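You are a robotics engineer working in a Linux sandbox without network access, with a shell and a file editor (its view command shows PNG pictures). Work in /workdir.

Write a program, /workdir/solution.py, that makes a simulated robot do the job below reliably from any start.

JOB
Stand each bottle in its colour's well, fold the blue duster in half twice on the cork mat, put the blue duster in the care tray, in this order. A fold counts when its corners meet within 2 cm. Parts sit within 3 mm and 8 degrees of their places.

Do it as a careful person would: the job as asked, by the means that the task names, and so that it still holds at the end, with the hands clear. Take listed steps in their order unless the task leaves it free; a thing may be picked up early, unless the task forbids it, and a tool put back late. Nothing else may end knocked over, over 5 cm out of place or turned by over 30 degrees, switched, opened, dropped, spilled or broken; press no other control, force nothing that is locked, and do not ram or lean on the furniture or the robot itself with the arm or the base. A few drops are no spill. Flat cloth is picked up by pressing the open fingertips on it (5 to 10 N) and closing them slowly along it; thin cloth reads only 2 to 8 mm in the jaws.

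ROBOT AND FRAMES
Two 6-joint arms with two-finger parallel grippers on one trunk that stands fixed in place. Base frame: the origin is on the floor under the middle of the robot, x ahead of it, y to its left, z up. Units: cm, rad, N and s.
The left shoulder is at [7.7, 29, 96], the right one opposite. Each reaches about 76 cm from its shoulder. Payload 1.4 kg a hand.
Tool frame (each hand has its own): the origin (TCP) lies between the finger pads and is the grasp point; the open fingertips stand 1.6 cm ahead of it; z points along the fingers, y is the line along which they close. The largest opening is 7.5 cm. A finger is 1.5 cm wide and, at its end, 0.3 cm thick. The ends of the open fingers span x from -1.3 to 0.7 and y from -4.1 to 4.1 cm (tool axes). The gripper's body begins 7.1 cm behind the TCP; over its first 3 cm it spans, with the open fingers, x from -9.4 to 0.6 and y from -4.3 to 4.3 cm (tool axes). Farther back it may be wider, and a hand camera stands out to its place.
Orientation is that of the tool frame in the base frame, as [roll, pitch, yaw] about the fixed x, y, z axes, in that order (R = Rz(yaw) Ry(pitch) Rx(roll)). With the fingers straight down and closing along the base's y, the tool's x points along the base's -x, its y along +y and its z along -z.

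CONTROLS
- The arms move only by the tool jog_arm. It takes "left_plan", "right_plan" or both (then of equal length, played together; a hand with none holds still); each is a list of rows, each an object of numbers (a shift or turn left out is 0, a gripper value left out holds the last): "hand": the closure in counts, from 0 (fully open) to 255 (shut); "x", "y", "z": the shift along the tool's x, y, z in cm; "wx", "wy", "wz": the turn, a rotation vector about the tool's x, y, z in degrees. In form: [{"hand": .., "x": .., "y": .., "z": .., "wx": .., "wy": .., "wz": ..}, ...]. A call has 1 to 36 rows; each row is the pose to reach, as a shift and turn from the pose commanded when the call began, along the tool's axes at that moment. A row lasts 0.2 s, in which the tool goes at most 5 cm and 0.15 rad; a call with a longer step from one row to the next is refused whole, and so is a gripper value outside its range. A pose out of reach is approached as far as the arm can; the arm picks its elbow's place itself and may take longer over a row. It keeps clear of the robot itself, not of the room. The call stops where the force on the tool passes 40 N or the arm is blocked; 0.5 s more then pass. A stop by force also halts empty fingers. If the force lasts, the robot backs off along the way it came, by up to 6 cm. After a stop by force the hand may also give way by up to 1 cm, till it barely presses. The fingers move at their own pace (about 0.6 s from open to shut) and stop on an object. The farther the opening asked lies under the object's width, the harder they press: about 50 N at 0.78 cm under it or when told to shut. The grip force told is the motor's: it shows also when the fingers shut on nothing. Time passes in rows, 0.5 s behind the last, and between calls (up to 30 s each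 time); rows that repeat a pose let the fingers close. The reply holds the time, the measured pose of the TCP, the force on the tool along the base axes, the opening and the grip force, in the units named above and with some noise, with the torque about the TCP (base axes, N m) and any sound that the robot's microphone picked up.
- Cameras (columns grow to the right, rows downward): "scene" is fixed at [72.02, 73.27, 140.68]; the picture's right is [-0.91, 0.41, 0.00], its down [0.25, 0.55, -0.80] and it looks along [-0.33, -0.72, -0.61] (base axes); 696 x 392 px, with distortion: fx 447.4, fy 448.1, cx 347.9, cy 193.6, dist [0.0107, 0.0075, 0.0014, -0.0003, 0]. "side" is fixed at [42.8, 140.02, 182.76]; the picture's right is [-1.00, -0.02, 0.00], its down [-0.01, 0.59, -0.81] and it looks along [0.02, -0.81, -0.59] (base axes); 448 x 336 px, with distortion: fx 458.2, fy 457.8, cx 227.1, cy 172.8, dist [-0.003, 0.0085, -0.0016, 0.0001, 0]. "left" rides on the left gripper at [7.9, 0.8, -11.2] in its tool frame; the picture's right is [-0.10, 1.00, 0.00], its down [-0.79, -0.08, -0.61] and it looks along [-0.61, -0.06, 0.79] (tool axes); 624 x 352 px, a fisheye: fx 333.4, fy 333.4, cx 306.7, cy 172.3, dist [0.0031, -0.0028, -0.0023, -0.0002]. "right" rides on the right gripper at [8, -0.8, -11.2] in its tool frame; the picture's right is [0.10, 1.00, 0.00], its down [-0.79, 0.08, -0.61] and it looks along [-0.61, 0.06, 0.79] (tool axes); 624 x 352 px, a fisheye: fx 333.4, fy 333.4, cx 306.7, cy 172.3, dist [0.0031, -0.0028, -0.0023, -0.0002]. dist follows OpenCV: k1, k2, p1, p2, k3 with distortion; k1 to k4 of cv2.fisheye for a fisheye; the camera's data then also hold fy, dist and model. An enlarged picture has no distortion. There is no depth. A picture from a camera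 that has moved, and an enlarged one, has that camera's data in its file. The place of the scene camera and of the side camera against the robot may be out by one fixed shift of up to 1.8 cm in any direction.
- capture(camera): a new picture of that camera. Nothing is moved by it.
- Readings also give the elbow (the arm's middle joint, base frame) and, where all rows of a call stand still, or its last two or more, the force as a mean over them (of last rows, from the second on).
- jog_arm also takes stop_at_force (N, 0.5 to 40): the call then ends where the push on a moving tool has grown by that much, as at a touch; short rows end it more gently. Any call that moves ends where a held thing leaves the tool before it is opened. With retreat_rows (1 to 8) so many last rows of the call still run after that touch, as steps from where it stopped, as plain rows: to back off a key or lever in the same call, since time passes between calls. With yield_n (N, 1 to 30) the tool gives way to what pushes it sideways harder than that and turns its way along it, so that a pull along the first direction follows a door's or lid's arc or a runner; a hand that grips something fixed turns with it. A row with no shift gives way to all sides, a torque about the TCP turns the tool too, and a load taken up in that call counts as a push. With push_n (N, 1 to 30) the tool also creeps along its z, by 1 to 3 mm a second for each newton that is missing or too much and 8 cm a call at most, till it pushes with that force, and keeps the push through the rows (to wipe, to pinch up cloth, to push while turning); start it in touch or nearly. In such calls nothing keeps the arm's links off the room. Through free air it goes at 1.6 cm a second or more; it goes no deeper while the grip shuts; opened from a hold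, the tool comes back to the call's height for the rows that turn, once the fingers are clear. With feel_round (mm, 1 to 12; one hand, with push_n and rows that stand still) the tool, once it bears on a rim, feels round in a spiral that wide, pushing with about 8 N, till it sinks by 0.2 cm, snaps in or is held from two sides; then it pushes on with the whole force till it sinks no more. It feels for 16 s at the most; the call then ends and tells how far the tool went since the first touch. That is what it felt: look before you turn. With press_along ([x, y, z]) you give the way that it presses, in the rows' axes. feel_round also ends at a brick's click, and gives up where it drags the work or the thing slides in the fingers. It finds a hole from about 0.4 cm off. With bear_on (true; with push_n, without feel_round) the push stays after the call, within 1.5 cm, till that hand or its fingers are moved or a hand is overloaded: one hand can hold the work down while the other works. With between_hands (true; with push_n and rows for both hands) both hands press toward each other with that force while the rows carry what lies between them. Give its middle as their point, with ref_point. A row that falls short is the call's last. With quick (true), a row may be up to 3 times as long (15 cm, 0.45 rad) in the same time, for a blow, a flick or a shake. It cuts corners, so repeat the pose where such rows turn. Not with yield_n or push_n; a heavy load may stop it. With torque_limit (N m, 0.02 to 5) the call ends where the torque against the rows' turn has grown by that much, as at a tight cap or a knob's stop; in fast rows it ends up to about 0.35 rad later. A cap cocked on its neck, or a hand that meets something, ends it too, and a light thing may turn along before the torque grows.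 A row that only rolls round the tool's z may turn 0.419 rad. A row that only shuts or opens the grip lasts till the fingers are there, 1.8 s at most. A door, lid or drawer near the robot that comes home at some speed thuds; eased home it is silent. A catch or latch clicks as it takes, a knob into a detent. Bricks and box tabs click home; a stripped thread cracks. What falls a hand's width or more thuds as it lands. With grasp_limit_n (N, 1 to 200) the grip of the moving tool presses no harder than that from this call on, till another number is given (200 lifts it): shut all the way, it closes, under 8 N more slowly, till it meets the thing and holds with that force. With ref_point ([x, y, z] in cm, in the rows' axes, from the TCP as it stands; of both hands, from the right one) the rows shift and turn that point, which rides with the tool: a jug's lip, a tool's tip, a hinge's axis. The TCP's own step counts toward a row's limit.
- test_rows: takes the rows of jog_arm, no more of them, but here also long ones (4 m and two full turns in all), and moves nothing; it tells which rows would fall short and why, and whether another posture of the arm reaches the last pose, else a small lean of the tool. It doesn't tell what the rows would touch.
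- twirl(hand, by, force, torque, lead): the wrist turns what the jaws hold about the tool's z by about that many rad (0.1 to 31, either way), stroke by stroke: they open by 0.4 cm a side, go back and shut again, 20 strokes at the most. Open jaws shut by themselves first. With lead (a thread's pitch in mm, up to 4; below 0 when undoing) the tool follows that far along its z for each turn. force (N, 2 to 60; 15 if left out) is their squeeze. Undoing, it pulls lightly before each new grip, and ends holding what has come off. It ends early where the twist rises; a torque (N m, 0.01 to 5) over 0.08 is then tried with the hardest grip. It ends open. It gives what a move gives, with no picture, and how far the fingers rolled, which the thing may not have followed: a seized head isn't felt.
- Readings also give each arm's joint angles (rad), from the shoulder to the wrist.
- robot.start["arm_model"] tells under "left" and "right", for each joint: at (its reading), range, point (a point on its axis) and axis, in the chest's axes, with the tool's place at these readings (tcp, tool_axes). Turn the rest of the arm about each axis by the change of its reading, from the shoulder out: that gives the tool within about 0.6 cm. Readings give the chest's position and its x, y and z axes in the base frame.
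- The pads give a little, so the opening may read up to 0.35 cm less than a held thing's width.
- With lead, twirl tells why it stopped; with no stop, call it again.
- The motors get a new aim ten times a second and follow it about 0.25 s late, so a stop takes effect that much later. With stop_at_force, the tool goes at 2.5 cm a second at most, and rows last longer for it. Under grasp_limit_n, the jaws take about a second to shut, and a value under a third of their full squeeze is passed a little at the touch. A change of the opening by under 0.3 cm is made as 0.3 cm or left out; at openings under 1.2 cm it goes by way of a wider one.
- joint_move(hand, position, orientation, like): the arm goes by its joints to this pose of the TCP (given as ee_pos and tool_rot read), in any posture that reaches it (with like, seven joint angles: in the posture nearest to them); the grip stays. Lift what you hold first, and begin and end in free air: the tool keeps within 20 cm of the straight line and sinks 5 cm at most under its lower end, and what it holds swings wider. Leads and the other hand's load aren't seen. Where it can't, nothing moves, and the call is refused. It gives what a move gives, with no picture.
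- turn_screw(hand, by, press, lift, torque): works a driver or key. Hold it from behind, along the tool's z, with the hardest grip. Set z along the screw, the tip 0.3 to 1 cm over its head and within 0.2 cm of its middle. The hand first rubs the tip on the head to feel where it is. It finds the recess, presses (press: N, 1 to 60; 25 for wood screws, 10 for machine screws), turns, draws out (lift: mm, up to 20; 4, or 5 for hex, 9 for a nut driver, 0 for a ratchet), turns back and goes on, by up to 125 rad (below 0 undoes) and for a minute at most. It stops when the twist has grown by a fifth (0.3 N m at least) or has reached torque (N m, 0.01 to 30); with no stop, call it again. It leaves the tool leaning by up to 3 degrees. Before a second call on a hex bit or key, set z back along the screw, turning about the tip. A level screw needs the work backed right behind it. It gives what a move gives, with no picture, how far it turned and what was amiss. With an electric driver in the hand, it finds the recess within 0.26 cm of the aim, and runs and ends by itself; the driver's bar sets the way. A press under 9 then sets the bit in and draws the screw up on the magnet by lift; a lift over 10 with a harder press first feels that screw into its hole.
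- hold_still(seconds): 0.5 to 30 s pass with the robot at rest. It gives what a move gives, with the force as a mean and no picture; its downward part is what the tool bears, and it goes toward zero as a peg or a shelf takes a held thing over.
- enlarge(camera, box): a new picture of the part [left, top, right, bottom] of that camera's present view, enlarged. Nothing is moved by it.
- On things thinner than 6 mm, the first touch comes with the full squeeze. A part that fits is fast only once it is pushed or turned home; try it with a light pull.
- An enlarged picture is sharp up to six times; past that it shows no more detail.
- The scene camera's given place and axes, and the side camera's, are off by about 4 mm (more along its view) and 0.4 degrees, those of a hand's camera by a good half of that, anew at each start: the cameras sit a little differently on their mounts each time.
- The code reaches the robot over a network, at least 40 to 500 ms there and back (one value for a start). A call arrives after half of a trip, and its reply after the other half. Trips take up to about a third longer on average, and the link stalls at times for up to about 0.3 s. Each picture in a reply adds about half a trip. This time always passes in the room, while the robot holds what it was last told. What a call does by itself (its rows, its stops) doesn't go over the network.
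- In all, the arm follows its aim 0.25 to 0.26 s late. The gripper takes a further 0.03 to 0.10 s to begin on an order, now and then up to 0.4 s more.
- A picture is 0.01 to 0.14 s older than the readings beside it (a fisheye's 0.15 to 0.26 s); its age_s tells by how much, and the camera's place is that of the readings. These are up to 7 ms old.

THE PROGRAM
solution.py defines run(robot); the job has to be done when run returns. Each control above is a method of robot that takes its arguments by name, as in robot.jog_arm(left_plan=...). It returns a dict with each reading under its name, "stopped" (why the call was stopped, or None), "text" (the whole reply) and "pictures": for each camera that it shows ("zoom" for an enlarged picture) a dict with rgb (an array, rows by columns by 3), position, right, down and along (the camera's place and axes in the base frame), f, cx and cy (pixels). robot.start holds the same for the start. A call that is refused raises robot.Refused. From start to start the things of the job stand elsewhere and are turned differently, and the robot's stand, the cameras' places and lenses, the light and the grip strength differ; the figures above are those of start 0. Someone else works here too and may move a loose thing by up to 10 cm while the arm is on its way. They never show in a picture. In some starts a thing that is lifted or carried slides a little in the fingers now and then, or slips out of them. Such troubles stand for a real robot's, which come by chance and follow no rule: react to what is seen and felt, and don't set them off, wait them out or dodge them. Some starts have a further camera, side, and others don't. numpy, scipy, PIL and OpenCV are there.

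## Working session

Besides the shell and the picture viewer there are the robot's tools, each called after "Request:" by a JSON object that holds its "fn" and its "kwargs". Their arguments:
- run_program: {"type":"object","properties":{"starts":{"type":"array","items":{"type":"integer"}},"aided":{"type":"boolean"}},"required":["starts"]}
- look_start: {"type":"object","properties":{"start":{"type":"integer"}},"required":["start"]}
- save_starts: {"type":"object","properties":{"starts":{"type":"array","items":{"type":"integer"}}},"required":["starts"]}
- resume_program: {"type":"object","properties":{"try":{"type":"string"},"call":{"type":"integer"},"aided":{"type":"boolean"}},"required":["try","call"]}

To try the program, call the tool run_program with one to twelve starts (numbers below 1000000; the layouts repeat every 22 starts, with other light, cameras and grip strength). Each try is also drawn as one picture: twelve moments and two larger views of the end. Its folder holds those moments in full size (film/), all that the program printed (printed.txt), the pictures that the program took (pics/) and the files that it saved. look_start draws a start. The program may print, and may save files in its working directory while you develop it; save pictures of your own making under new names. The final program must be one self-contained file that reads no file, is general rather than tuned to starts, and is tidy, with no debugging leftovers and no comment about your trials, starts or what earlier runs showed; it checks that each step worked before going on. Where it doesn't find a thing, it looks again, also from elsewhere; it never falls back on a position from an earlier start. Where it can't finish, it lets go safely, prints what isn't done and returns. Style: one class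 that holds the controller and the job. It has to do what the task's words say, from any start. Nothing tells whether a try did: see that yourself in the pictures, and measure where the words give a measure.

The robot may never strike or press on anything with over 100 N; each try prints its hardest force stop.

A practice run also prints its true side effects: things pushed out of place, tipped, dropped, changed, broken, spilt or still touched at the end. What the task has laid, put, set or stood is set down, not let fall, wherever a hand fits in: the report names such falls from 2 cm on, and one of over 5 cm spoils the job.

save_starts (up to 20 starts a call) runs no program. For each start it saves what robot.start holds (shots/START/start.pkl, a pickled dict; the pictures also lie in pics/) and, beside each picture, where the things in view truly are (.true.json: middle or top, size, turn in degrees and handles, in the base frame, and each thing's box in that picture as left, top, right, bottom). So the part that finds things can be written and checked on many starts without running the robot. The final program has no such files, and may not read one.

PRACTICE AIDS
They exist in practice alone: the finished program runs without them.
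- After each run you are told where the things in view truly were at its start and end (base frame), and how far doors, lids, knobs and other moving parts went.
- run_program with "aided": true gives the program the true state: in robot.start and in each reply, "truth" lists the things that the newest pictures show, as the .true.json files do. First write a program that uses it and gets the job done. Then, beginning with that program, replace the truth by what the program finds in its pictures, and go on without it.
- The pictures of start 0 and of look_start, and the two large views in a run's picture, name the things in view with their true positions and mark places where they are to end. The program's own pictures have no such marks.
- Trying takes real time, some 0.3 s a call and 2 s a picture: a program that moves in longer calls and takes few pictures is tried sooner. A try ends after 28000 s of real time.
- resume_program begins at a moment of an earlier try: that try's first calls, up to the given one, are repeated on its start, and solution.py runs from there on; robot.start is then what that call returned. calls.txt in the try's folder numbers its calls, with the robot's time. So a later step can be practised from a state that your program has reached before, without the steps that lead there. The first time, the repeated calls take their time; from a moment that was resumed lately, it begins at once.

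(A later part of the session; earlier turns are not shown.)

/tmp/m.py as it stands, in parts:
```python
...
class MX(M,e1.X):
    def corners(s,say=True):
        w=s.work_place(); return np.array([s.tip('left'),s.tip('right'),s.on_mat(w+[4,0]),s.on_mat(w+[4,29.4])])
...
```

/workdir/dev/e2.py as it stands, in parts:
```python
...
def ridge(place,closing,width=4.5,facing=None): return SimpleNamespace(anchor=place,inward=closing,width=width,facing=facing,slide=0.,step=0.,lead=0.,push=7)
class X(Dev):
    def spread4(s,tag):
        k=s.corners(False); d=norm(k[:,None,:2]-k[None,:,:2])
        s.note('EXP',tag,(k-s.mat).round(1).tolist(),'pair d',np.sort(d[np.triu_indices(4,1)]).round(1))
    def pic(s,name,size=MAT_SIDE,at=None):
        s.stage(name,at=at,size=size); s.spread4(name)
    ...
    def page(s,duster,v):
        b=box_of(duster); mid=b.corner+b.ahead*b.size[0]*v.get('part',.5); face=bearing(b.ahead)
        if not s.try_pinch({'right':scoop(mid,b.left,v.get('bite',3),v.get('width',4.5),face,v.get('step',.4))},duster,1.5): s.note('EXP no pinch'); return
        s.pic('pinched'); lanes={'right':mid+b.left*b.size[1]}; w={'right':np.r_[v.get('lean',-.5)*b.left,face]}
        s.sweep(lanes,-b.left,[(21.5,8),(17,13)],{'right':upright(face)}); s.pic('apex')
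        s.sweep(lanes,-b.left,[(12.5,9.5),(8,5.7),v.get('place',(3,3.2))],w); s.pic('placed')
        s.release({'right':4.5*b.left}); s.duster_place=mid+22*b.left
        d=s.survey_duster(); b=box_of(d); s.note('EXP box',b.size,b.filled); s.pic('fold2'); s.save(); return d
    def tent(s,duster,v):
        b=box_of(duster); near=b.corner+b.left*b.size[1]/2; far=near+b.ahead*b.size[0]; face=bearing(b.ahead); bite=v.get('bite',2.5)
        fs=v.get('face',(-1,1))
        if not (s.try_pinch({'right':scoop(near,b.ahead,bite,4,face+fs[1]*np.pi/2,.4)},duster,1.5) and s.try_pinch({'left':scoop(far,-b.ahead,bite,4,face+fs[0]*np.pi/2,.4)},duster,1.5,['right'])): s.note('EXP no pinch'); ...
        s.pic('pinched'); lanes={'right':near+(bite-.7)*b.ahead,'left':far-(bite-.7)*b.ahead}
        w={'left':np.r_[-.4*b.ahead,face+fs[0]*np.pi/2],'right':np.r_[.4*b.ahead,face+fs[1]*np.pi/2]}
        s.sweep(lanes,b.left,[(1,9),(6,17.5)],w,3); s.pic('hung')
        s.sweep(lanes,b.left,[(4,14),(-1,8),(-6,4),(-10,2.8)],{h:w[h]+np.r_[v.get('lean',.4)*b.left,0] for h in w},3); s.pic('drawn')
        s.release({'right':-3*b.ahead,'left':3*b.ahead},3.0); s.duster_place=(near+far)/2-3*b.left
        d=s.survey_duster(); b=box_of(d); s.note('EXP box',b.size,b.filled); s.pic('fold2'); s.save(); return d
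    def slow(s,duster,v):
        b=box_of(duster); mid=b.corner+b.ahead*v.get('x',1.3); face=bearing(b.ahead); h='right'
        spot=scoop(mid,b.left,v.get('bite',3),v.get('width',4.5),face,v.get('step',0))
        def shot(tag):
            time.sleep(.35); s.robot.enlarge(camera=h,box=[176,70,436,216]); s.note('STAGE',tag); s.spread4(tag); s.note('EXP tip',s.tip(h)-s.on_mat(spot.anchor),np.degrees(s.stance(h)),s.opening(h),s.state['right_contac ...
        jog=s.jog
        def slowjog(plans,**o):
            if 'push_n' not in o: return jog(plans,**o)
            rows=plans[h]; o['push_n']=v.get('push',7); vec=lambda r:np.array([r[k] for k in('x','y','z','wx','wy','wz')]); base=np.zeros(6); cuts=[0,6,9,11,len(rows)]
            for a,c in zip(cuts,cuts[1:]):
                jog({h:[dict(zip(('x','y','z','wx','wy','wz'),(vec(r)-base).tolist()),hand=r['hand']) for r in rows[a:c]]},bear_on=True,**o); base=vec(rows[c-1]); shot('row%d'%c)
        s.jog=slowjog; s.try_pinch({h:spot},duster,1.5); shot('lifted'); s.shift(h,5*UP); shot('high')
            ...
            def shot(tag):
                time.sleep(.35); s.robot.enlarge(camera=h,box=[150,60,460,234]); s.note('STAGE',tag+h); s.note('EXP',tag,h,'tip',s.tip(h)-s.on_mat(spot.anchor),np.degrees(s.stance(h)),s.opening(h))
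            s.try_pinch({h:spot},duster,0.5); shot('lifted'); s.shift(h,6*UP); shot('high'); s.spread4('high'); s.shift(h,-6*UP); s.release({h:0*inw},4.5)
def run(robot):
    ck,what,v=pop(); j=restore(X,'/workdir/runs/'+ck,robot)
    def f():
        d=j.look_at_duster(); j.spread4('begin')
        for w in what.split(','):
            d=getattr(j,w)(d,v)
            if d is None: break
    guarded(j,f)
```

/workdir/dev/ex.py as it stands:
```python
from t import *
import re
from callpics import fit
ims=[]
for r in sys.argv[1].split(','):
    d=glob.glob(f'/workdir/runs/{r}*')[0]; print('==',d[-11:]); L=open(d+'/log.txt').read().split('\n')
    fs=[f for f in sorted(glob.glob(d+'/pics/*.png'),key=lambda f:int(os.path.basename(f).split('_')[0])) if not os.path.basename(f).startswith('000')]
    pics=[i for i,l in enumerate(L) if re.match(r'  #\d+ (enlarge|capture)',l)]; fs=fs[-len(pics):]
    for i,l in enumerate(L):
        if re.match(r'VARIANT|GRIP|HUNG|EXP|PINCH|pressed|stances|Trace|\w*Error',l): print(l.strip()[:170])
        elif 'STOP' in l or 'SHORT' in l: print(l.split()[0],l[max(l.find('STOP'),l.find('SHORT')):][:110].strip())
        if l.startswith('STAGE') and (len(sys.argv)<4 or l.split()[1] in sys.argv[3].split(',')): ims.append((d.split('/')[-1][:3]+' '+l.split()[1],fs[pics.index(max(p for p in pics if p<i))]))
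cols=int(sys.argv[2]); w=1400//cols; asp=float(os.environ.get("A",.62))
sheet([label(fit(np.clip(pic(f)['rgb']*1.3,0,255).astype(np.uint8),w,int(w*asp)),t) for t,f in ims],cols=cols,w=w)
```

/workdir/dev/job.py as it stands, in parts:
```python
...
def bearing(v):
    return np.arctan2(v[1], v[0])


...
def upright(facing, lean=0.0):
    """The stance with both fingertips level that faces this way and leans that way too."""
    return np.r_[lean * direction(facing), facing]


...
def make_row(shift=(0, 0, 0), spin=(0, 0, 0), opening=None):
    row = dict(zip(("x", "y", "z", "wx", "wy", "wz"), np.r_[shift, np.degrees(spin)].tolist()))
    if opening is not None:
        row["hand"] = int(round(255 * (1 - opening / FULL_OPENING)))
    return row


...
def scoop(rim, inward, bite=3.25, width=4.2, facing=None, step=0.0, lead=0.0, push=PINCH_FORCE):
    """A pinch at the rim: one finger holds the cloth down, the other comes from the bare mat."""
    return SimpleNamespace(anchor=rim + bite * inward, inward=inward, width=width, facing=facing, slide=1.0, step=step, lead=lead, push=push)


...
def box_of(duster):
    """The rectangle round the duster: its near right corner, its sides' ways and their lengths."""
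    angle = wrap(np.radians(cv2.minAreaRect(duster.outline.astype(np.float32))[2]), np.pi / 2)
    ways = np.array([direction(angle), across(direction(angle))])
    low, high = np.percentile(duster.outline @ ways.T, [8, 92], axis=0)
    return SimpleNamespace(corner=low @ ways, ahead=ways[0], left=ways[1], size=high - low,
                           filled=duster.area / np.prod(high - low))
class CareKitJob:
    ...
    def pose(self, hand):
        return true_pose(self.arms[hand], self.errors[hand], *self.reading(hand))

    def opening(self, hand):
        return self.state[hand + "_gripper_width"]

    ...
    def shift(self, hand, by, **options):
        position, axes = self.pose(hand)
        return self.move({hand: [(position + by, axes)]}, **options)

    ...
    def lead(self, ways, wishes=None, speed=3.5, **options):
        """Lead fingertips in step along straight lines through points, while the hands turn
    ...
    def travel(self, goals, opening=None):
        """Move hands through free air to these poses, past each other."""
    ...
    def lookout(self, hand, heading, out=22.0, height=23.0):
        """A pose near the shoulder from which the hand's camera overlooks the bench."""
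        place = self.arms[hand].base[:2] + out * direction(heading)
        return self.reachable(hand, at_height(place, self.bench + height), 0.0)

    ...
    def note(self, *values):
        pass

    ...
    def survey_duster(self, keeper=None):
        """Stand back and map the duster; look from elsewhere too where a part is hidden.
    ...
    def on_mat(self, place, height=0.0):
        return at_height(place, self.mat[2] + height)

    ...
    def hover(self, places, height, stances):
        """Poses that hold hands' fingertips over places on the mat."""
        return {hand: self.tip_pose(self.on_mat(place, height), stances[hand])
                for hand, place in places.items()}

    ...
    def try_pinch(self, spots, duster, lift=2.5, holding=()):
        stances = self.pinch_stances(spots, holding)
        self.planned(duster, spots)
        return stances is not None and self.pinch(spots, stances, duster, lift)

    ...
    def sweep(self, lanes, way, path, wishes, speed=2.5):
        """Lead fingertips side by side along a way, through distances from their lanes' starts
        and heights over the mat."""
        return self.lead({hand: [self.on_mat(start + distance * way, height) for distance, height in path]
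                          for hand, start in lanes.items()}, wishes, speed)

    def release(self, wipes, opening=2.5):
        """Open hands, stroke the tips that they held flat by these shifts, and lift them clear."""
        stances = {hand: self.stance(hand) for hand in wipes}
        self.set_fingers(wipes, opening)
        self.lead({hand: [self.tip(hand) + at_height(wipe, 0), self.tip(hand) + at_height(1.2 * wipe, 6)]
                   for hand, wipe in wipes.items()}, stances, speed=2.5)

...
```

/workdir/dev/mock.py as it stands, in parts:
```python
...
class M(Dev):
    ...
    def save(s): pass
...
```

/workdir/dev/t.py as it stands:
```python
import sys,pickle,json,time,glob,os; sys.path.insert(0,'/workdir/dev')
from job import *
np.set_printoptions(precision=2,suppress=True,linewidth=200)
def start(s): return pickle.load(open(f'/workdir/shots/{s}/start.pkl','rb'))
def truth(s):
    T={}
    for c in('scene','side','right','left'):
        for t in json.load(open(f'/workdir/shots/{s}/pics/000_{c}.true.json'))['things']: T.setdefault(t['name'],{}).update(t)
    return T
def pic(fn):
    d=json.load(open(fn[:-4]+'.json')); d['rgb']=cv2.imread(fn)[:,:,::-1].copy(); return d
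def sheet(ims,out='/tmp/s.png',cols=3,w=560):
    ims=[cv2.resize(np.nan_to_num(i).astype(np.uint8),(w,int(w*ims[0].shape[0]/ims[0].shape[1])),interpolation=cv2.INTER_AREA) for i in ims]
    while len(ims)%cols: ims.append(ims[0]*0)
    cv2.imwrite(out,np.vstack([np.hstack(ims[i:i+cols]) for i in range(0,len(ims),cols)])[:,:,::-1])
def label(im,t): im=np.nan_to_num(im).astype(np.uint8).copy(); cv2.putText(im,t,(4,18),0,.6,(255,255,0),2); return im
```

View /tmp/s.png

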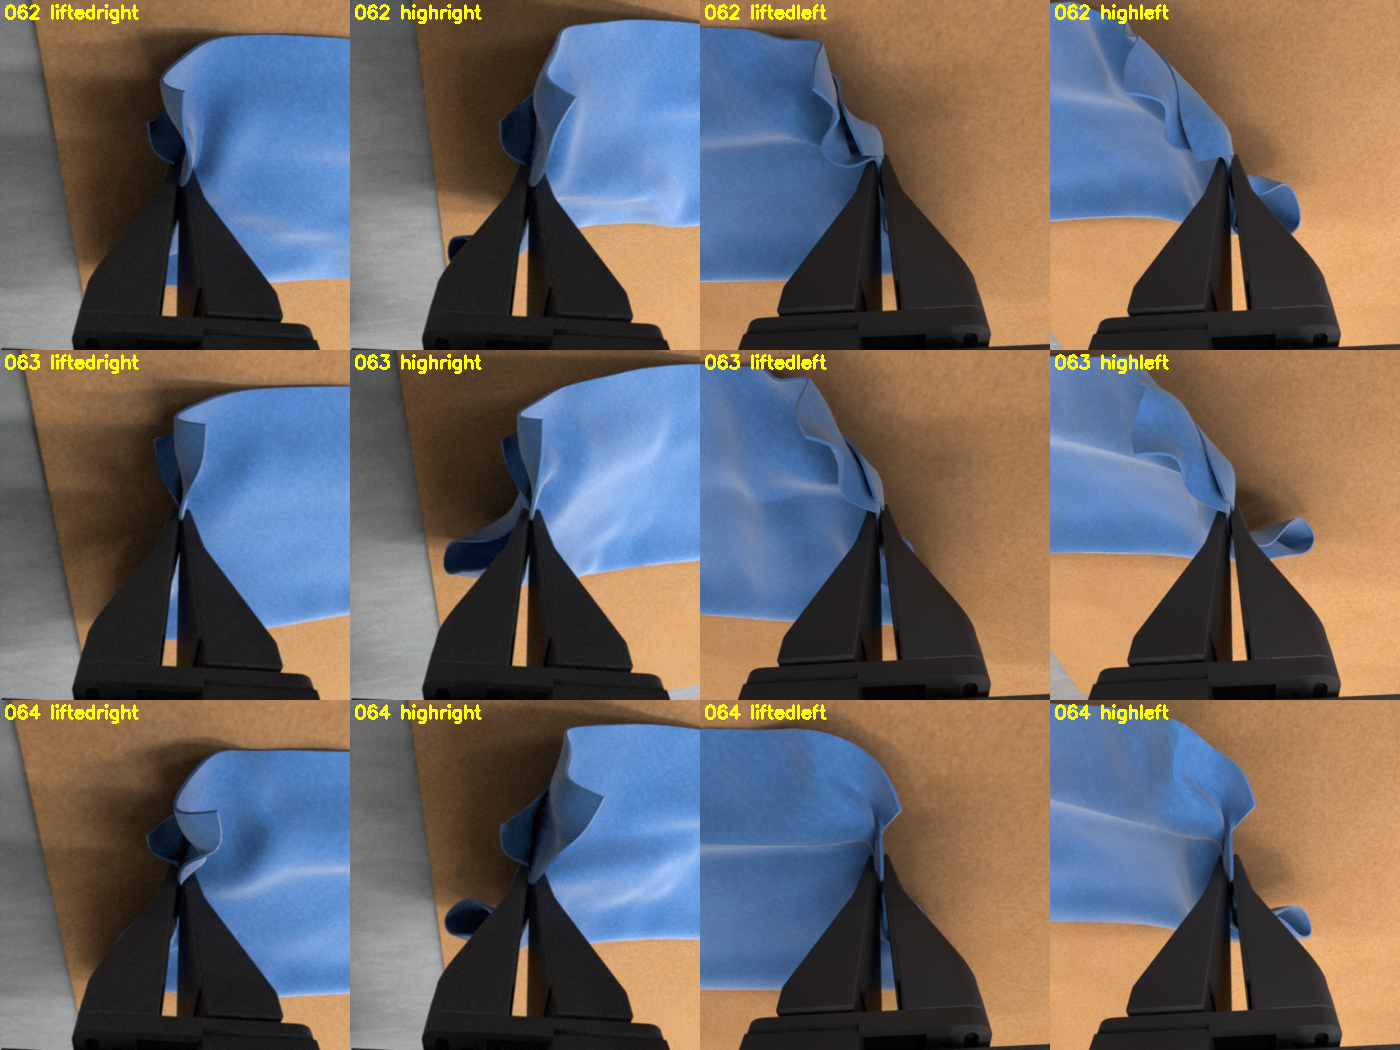

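```bash
cd /workdir; python3 - <<'E'
p='dev/e2.py'; s=open(p).read()
s=s.replace("face,v.get('step',.4))},duster,1.5)","face,v.get('step',.3),v.get('lead',1.2),5)},duster,1.5)")
s=s.replace("        b=box_of(duster); mid=b.corner+b.ahead*b.size[0]*v.get('part',.5); face=bearing(b.ahead)\n","        b=box_of(duster); mid=b.corner+b.ahead*b.size[0]*v.get('part',.5); face=bearing(b.ahead); s.travel({'left':s.lookout('left',.3)})\n")
s=s.replace("face+fs[1]*np.pi/2,.4)","face+fs[1]*np.pi/2,.3,1.2,5)").replace("face+fs[0]*np.pi/2,.4)","face+fs[0]*np.pi/2,.3,1.2,5)")
open(p,'w').write(s)
E
cp dev/e2.py solution.py
cat > queue.txt <<'E'
('056_start11/ck179.pkl','page',{'part':.62,'bite':3.0})
('056_start11/ck179.pkl','tent',{'face':(1,1)})
E
```

```text
(no output)
```

Request:
{"fn": "resume_program", "kwargs": {"try": "056_start11", "call": 179, "aided": true}}

```text
start 11: the program ran to its end; ended at 320 s after 23 calls; force stops 0; side effects: none; picture: runs/065_start11/film.png
truly, at the start (base frame, cm): polish bottle middle [67.3, -16.8, 79.4], turned 1.0 degrees; fret oil bottle middle [33.9, -12.4, 79.4], turned -151.0 degrees; cleaner bottle middle [40.3, -12.6, 79.4], turned -101.0 degrees; blue duster middle [54.0, 10.0, 76.6], its own corners [[58.5, 11.9, 74.4], [50.7, 18.8, 74.4], [58.8, 12.7, 80.2], [51.2, -2.8, 74.5]], 22% lying open; cork mat top [53.0, 12.5, 74.3], turned -90.0 degrees; care tray top [44.0, -30.0, 74.6], turned -90.0 degrees; care tray middle [47.0, -30.0, 75.5], turned -90.0 degrees
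truly, at the end (base frame, cm): polish bottle middle [58.5, -22.7, 80.0], turned -60.0 degrees; fret oil bottle middle [58.6, -30.0, 80.0], turned 179.0 degrees; cleaner bottle middle [58.6, -37.5, 80.0], turned -150.0 degrees; blue duster middle [41.4, 17.0, 74.7], its own corners [[48.0, 23.0, 74.5], [47.8, 22.7, 74.4], [47.4, 22.9, 76.6], [46.7, 25.1, 74.6]], 28% lying open; cork mat top [53.0, 12.5, 74.3], turned -90.0 degrees; care tray top [44.0, -30.0, 74.6], turned -90.0 degrees; care tray middle [47.0, -30.0, 75.5], turned -90.0 degrees; yellow plug middle [37.2, 45.2, 74.6], turned 90.0 degrees; red plug middle [42.0, 44.2, 74.6], turned 90.0 degrees; green plug middle [46.8, 47.6, 74.6], turned 90.0 degrees
```

Request:
{"fn": "resume_program", "kwargs": {"try": "056_start11", "call": 179, "aided": true}}

```text
start 11: the program ran to its end; ended at 307 s after 13 calls; force stops 0; side effects: ck cloth is still touched; picture: runs/066_start11/film.png
truly, at the start (base frame, cm): polish bottle middle [67.3, -16.8, 79.4], turned 1.0 degrees; fret oil bottle middle [33.9, -12.4, 79.4], turned -151.0 degrees; cleaner bottle middle [40.3, -12.6, 79.4], turned -101.0 degrees; blue duster middle [54.0, 10.0, 76.6], its own corners [[58.5, 11.9, 74.4], [50.7, 18.8, 74.4], [58.8, 12.7, 80.2], [51.2, -2.8, 74.5]], 22% lying open; cork mat top [53.0, 12.5, 74.3], turned -90.0 degrees; care tray top [44.0, -30.0, 74.6], turned -90.0 degrees; care tray middle [47.0, -30.0, 75.5], turned -90.0 degrees
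truly, at the end (base frame, cm): polish bottle middle [58.5, -22.7, 80.0], turned -60.0 degrees; fret oil bottle middle [58.6, -30.0, 80.0], turned 179.0 degrees; cleaner bottle middle [58.6, -37.5, 80.0], turned -150.0 degrees; blue duster middle [40.6, 8.6, 74.7], its own corners [[47.6, 23.1, 74.5], [47.6, 22.7, 74.4], [46.7, -6.0, 74.4], [45.7, -5.1, 75.8]], 49% lying open; cork mat top [53.0, 12.5, 74.3], turned -90.0 degrees; care tray top [44.0, -30.0, 74.6], turned -90.0 degrees; red plug middle [42.0, 44.2, 74.6], turned 90.0 degrees; yellow plug middle [37.2, 45.2, 74.6], turned 90.0 degrees; white plug middle [51.6, 45.0, 74.6], turned 90.0 degrees; care tray middle [47.0, -30.0, 75.5], turned -90.0 degrees; green plug middle [46.8, 47.6, 74.6], turned 90.0 degrees
```

```bash
cd /workdir; python3 dev/ex.py 065,066 4 | cut -c1-150
```

```text
== 065_start11
EXP begin ((-5.10, 10.50, 1.20), (-5.60, 9.20, 0.10), (-5.40, -18.70, 0.10), (-6.20, -17.70, 1.50)) pair d [ 1.3  1.4 26.9 27.9 28.2 29.2]
stances {right: [0. 0. 0.]} 0.00 0.47
pressed right [ 0.95  1.   -0.06]
PINCH True right w0.41
EXP pinched ((-5.00, 10.00, 1.00), (-5.60, 9.20, 0.10), (-5.70, -16.00, 1.80), (-6.80, -15.90, 4.30)) pair d [ 1.   1.1 25.1 25.2 26.  26. ]
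EXP apex ((-5.00, 10.20, 1.10), (-5.60, 9.20, 0.10), (-6.10, -6.90, 13.50), (-7.40, -7.00, 15.80)) pair d [ 1.2  1.3 16.1 16.3 17.1 17.4]
EXP placed ((-5.10, 10.30, 1.10), (-5.60, 9.20, 0.10), (-7.00, 6.70, 5.70), (-9.10, 6.60, 7.30)) pair d [1.2 2.1 2.9 4.1 4.4 5.4]
EXP box [14.67 15.99] 0.99
EXP fold2 ((-5.00, 10.50, 0.20), (-5.20, 10.20, 0.10), (-5.60, 10.40, 2.30), (-6.30, 12.60, 0.30)) pair d [0.4 0.4 0.6 2.3 2.5 2.6]
== 066_start11
EXP begin ((-5.10, 10.50, 1.20), (-5.60, 9.20, 0.10), (-5.40, -18.70, 0.10), (-6.20, -17.70, 1.50)) pair d [ 1.3  1.4 26.9 27.9 28.2 29.2]
stances {right: [-0.  2. 91.]} 0.00 90.47
pressed right [ 0.49  0.28 -0.14]
PINCH True right w0.18
stances {right: [ 34.   7. 101.], left: [-0. -1. 90.]} 0.10 90.47
#190 SHORT right(row 2: the arm would meet the other arm; short by 0.2 cm and 0.087 rad)
#191 SHORT left (row 1: the arm would meet the other arm; short by 0.8 cm and 0.14 rad)
PINCH False left w4.0
EXP no pinch
```

View /tmp/s.png

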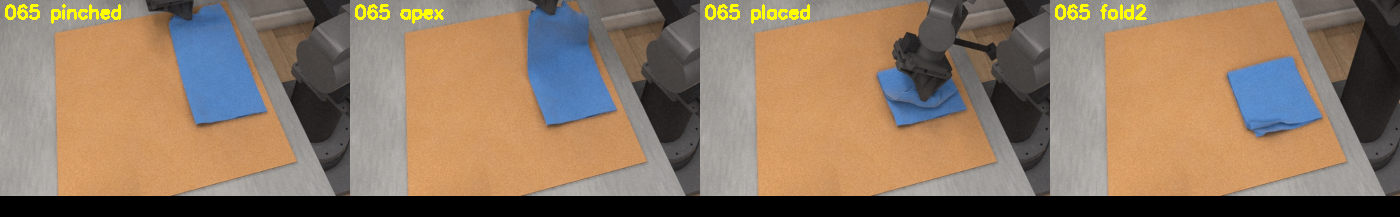

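```bash
cd /workdir; ls runs/065*/ck*; python3 - <<'E'
p='dev/e2.py'; s=open(p).read()
s=s.replace("def run(robot):",'''    def shot(s,h,tag):
        time.sleep(.35); s.robot.enlarge(camera=h,box=[150,60,460,234]); s.note('STAGE',tag); s.spread4(tag); s.note('EXP tip',s.tip(h)-s.mat,s.opening(h))
    def iron(s,duster,v):
        h='left'; k=s.corners(False); c=k[k[:,2].argmax(),:2]; st={h:upright(0)}; y=np.array([0,1.])
        s.travel({'right':s.lookout('right',.1)})
        s.travel(s.hover({h:c-[.6,3]},7,st),0); s.shot(h,'before')
        s.lead({h:[s.on_mat(c-[.6,3],v['z']),s.on_mat(c+[-.6,v['to']],v['z'])]},st,1.); s.shot(h,'stroked')
        if v.get('push'):
            ax=s.pose(h)[1]; s.jog({h:[make_row(-UP@ax*d) for d in(.5,1,1.5,1.5,1.5,1.5,1.5,1.5,1.5,1.5,1.5)]},push_n=v['push'],press_along=(-UP@ax).tolist(),bear_on=True); s.shot(h,'pressed')
        s.shift(h,7*UP); s.shot(h,'after')
def run(robot):''')
open(p,'w').write(s)
E
cp dev/e2.py solution.py
cat > queue.txt <<'E'
('065_start11/ck202.pkl','iron',{'z':1.2,'to':1,'push':12})
E
```

```text
runs/065_start11/ck202.pkl
```

Request:
{"fn": "resume_program", "kwargs": {"try": "065_start11", "call": 202, "aided": true}}

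```text
start 11: the program ran to its end; ended at 334 s after 12 calls; force stops 0; side effects: none; picture: runs/067_start11/film.png
truly, at the start (base frame, cm): polish bottle middle [67.3, -16.8, 79.4], turned 1.0 degrees; fret oil bottle middle [33.9, -12.4, 79.4], turned -151.0 degrees; cleaner bottle middle [40.3, -12.6, 79.4], turned -101.0 degrees; blue duster middle [54.0, 10.0, 76.6], its own corners [[58.5, 11.9, 74.4], [50.7, 18.8, 74.4], [58.8, 12.7, 80.2], [51.2, -2.8, 74.5]], 22% lying open; cork mat top [53.0, 12.5, 74.3], turned -90.0 degrees; care tray top [44.0, -30.0, 74.6], turned -90.0 degrees; care tray middle [47.0, -30.0, 75.5], turned -90.0 degrees
truly, at the end (base frame, cm): polish bottle middle [58.5, -22.7, 80.0], turned -60.0 degrees; fret oil bottle middle [58.6, -30.0, 80.0], turned 179.0 degrees; cleaner bottle middle [58.6, -37.5, 80.0], turned -150.0 degrees; blue duster middle [41.4, 17.0, 74.7], its own corners [[48.0, 23.0, 74.5], [47.9, 22.7, 74.4], [47.6, 23.9, 76.5], [46.6, 24.9, 74.4]], 28% lying open; cork mat top [53.0, 12.5, 74.3], turned -90.0 degrees; care tray top [44.0, -30.0, 74.6], turned -90.0 degrees; red plug middle [42.0, 44.2, 74.6], turned 90.0 degrees; white plug middle [51.6, 45.0, 74.6], turned 90.0 degrees; yellow plug middle [37.2, 45.2, 74.6], turned 90.0 degrees; green plug middle [46.8, 47.6, 74.6], turned 90.0 degrees; care tray middle [47.0, -30.0, 75.5], turned -90.0 degrees
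```

```bash
cd /workdir; A=1 python3 dev/ex.py 067 4 | cut -c1-150
```

```text
== 067_start11
EXP begin ((-5.00, 10.50, 0.20), (-5.20, 10.20, 0.10), (-5.60, 10.40, 2.30), (-6.30, 12.60, 0.30)) pair d [0.4 0.4 0.6 2.3 2.5 2.6]
EXP before ((-5.00, 10.50, 0.20), (-5.20, 10.20, 0.10), (-5.60, 10.40, 2.30), (-6.30, 12.60, 0.30)) pair d [0.4 0.4 0.6 2.3 2.5 2.6]
EXP tip [-6.37  7.42  6.9 ] 0.00
EXP stroked ((-5.00, 10.50, 0.20), (-5.10, 10.20, 0.10), (-5.50, 12.30, 2.10), (-6.30, 12.60, 0.10)) pair d [0.3 0.9 1.9 2.1 2.5 2.7]
EXP tip [-6.15 11.43  0.93] 0.00
EXP pressed ((-4.90, 10.40, 0.10), (-5.10, 10.20, 0.00), (-5.20, 12.30, 1.50), (-6.30, 12.40, 0.00)) pair d [0.3 1.1 1.9 2.1 2.4 2.5]
EXP tip [-5.99 11.45  0.22] 0.00
EXP after ((-5.00, 10.50, 0.20), (-5.10, 10.20, 0.10), (-5.40, 11.40, 2.20), (-6.40, 12.40, 0.10)) pair d [0.3 1.  1.2 1.4 2.4 2.6]
EXP tip [-6.27 11.44  4.14] 0.00
```

View /tmp/s.png

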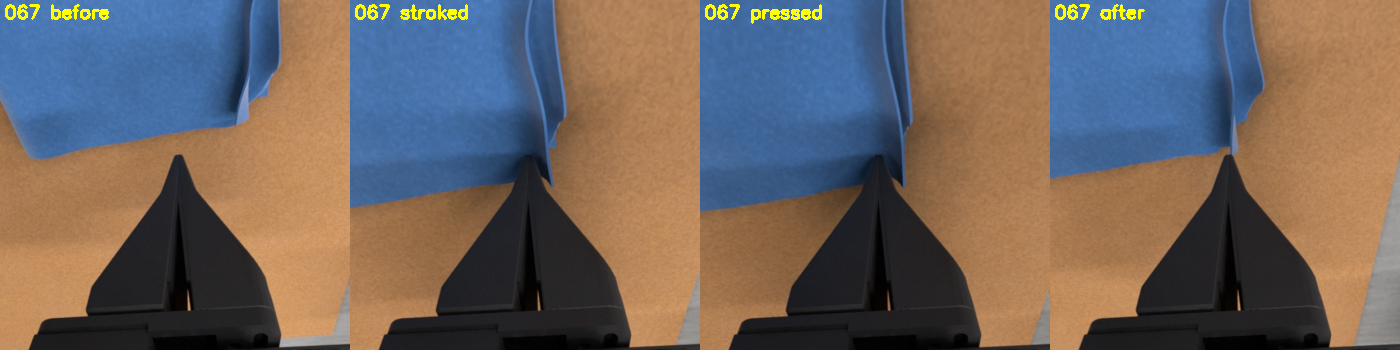

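```bash
cd /workdir; python3 - <<'E'
p='dev/e2.py'; s=open(p).read()
a=s.index("    def tent("); b=s.index("    def slow(")
s=s[:a]+'''    def tent(s,duster,v):
        b=box_of(duster); near=b.corner+b.left*b.size[1]/2; far=near+b.ahead*b.size[0]; face=bearing(b.ahead); bite=v.get('bite',2.3)
        fs=v.get('face',(-1,1)); s.travel({'left':s.lookout('left',.5)})
        first=scoop(far,-b.ahead,bite,3.8,face+fs[0]*np.pi/2,.3,1.2,5)
        second=ridge(near+1.2*b.ahead,b.left,4,face) if v.get('ridge') else scoop(near,b.ahead,bite,3.8,face+fs[1]*np.pi/2,.3,1.2,5)
        if not (s.try_pinch({'right':second},duster,1.5) and s.try_pinch({'left':first},duster,1.5,['right'])): s.note('EXP no pinch'); return
        s.pic('pinched'); lanes={'right':near+(1.2 if v.get('ridge') else bite-.5)*b.ahead,'left':far-(bite-.5)*b.ahead}
        w={'left':np.r_[-.4*b.ahead,face+fs[0]*np.pi/2],'right':np.r_[.4*b.ahead,second.facing]}
        s.sweep(lanes,b.left,[(1,9),(6,17.5)],w,3); s.pic('hung')
        s.sweep(lanes,b.left,[(4,14),(-1,8),(-6,4),(-10,2.8)],{h:w[h]+np.r_[v.get('lean',.4)*b.left,0] for h in w},3); s.pic('drawn')
        s.release({'right':-3*b.ahead,'left':3*b.ahead},3.0); s.duster_place=(near+far)/2-3*b.left
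        d=s.survey_duster(); b=box_of(d); s.note('EXP box',b.size,b.filled); s.pic('fold2'); s.save(); return d
'''+s[b:]
open(p,'w').write(s)
E
cp dev/e2.py solution.py
cat > queue.txt <<'E'
('056_start11/ck179.pkl','tent',{'face':(-1,1)})
('056_start11/ck179.pkl','tent',{'face':(-1,1),'ridge':1})
E
```

```text
(no output)
```

Request:
{"fn": "resume_program", "kwargs": {"try": "056_start11", "call": 179, "aided": true}}

```text
start 11: the program ran to its end; ended at 336 s after 31 calls; force stops 0; side effects: none; picture: runs/068_start11/film.png
truly, at the start (base frame, cm): polish bottle middle [67.3, -16.8, 79.4], turned 1.0 degrees; fret oil bottle middle [33.9, -12.4, 79.4], turned -151.0 degrees; cleaner bottle middle [40.3, -12.6, 79.4], turned -101.0 degrees; blue duster middle [54.0, 10.0, 76.6], its own corners [[58.5, 11.9, 74.4], [50.7, 18.8, 74.4], [58.8, 12.7, 80.2], [51.2, -2.8, 74.5]], 22% lying open; cork mat top [53.0, 12.5, 74.3], turned -90.0 degrees; care tray top [44.0, -30.0, 74.6], turned -90.0 degrees; care tray middle [47.0, -30.0, 75.5], turned -90.0 degrees
truly, at the end (base frame, cm): polish bottle middle [58.5, -22.7, 80.0], turned -60.0 degrees; fret oil bottle middle [58.6, -30.0, 80.0], turned 179.0 degrees; cleaner bottle middle [58.6, -37.5, 80.0], turned -150.0 degrees; blue duster middle [40.3, 3.6, 75.3], its own corners [[46.4, 13.3, 74.4], [47.0, 12.3, 74.4], [45.8, 6.5, 75.7], [46.7, 4.4, 75.2]], 29% lying open; cork mat top [53.0, 12.5, 74.3], turned -90.0 degrees; care tray top [44.0, -30.0, 74.6], turned -90.0 degrees; care tray middle [47.0, -30.0, 75.5], turned -90.0 degrees; yellow plug middle [37.2, 45.2, 74.6], turned 90.0 degrees; red plug middle [42.0, 44.2, 74.6], turned 90.0 degrees
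```

Request:
{"fn": "resume_program", "kwargs": {"try": "056_start11", "call": 179, "aided": true}}

```text
start 11: the program ran to its end; ended at 344 s after 31 calls; force stops 0; side effects: none; picture: runs/069_start11/film.png
truly, at the start (base frame, cm): polish bottle middle [67.3, -16.8, 79.4], turned 1.0 degrees; fret oil bottle middle [33.9, -12.4, 79.4], turned -151.0 degrees; cleaner bottle middle [40.3, -12.6, 79.4], turned -101.0 degrees; blue duster middle [54.0, 10.0, 76.6], its own corners [[58.5, 11.9, 74.4], [50.7, 18.8, 74.4], [58.8, 12.7, 80.2], [51.2, -2.8, 74.5]], 22% lying open; cork mat top [53.0, 12.5, 74.3], turned -90.0 degrees; care tray top [44.0, -30.0, 74.6], turned -90.0 degrees; care tray middle [47.0, -30.0, 75.5], turned -90.0 degrees
truly, at the end (base frame, cm): polish bottle middle [58.5, -22.7, 80.0], turned -60.0 degrees; fret oil bottle middle [58.6, -30.0, 80.0], turned 179.0 degrees; cleaner bottle middle [58.6, -37.5, 80.0], turned -150.0 degrees; blue duster middle [40.6, 3.9, 75.6], its own corners [[44.9, 13.2, 74.4], [47.2, 9.5, 74.4], [44.7, 6.4, 74.4], [42.1, 3.3, 74.4]], 25% lying open; cork mat top [53.0, 12.5, 74.3], turned -90.0 degrees; care tray top [44.0, -30.0, 74.6], turned -90.0 degrees; care tray middle [47.0, -30.0, 75.5], turned -90.0 degrees; yellow plug middle [37.2, 45.2, 74.6], turned 90.0 degrees; red plug middle [42.0, 44.2, 74.6], turned 90.0 degrees
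```

```bash
cd /workdir; python3 dev/ex.py 068,069 4 | cut -c1-150
```

```text
== 068_start11
EXP begin ((-5.10, 10.50, 1.20), (-5.60, 9.20, 0.10), (-5.40, -18.70, 0.10), (-6.20, -17.70, 1.50)) pair d [ 1.3  1.4 26.9 27.9 28.2 29.2]
stances {right: [-0.  2. 91.]} 0.00 90.47
pressed right [ 0.93  0.41 -0.22]
PINCH True right w0.18
stances {right: [ 25.   7. 107.], left: [  0.  -3. -87.]} 0.08 -89.53
pressed left [ 0.86 -0.27  0.36]
PINCH True left w0.18
EXP pinched ((-6.20, 10.10, 0.30), (-5.70, 10.10, 0.10), (-6.10, -18.40, 0.10), (-6.80, -16.80, 1.40)) pair d [ 0.5  1.7 26.9 26.9 28.5 28.5]
EXP hung ((-7.70, 6.10, 4.20), (-8.00, 3.80, 3.70), (-8.50, -3.90, 4.00), (-7.60, -4.10, 7.60)) pair d [ 0.9  2.3  7.7  7.9 10.  10.2]
EXP drawn ((-6.60, 0.90, 0.10), (-6.00, -0.10, 0.10), (-7.20, -5.80, 1.30), (-6.30, -8.00, 0.90)) pair d [1.2 2.4 5.8 6.7 7.9 8.9]
EXP box [14. 18.] 0.97
EXP fold2 ((-6.60, 0.80, 0.10), (-6.00, -0.20, 0.10), (-7.20, -6.00, 1.40), (-6.30, -8.10, 0.90)) pair d [1.2 2.3 5.9 6.8 7.9 8.9]
== 069_start11
EXP begin ((-5.10, 10.50, 1.20), (-5.60, 9.20, 0.10), (-5.40, -18.70, 0.10), (-6.20, -17.70, 1.50)) pair d [ 1.3  1.4 26.9 27.9 28.2 29.2]
stances {right: [0. 0. 0.]} 0.00 0.47
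pressed right [ 0.26  0.05 -0.17]
PINCH True right w0.18
stances {right: [ 29. -21.   8.], left: [  1. -18. -88.]} 0.05 -89.53
pressed left [ 0.57 -0.18  0.45]
PINCH True left w0.18
EXP pinched ((-7.20, 10.40, 0.20), (-6.90, 10.30, 0.10), (-6.10, -18.20, 0.20), (-7.10, -16.00, 1.50)) pair d [ 0.3  2.4 26.3 26.4 28.5 28.6]
EXP hung ((-8.60, 5.30, 4.20), (-7.00, 2.80, 4.30), (-7.50, -4.70, 4.70), (-8.40, -4.40, 8.10)) pair d [ 0.9  3.   7.3  7.5  9.7 10.1]
EXP drawn ((-8.20, 0.80, 0.10), (-5.80, -2.80, 0.10), (-8.30, -6.10, 0.10), (-10.90, -9.20, 0.10)) pair d [ 4.   4.1  4.3  6.9  8.2 10.4]
EXP box [13.32 16.21] 0.97
EXP fold2 ((-8.10, 0.70, 0.10), (-5.80, -3.00, 0.10), (-8.30, -6.10, 0.10), (-10.90, -9.20, 0.10)) pair d [ 4.   4.   4.4  6.8  8.  10.3]
```

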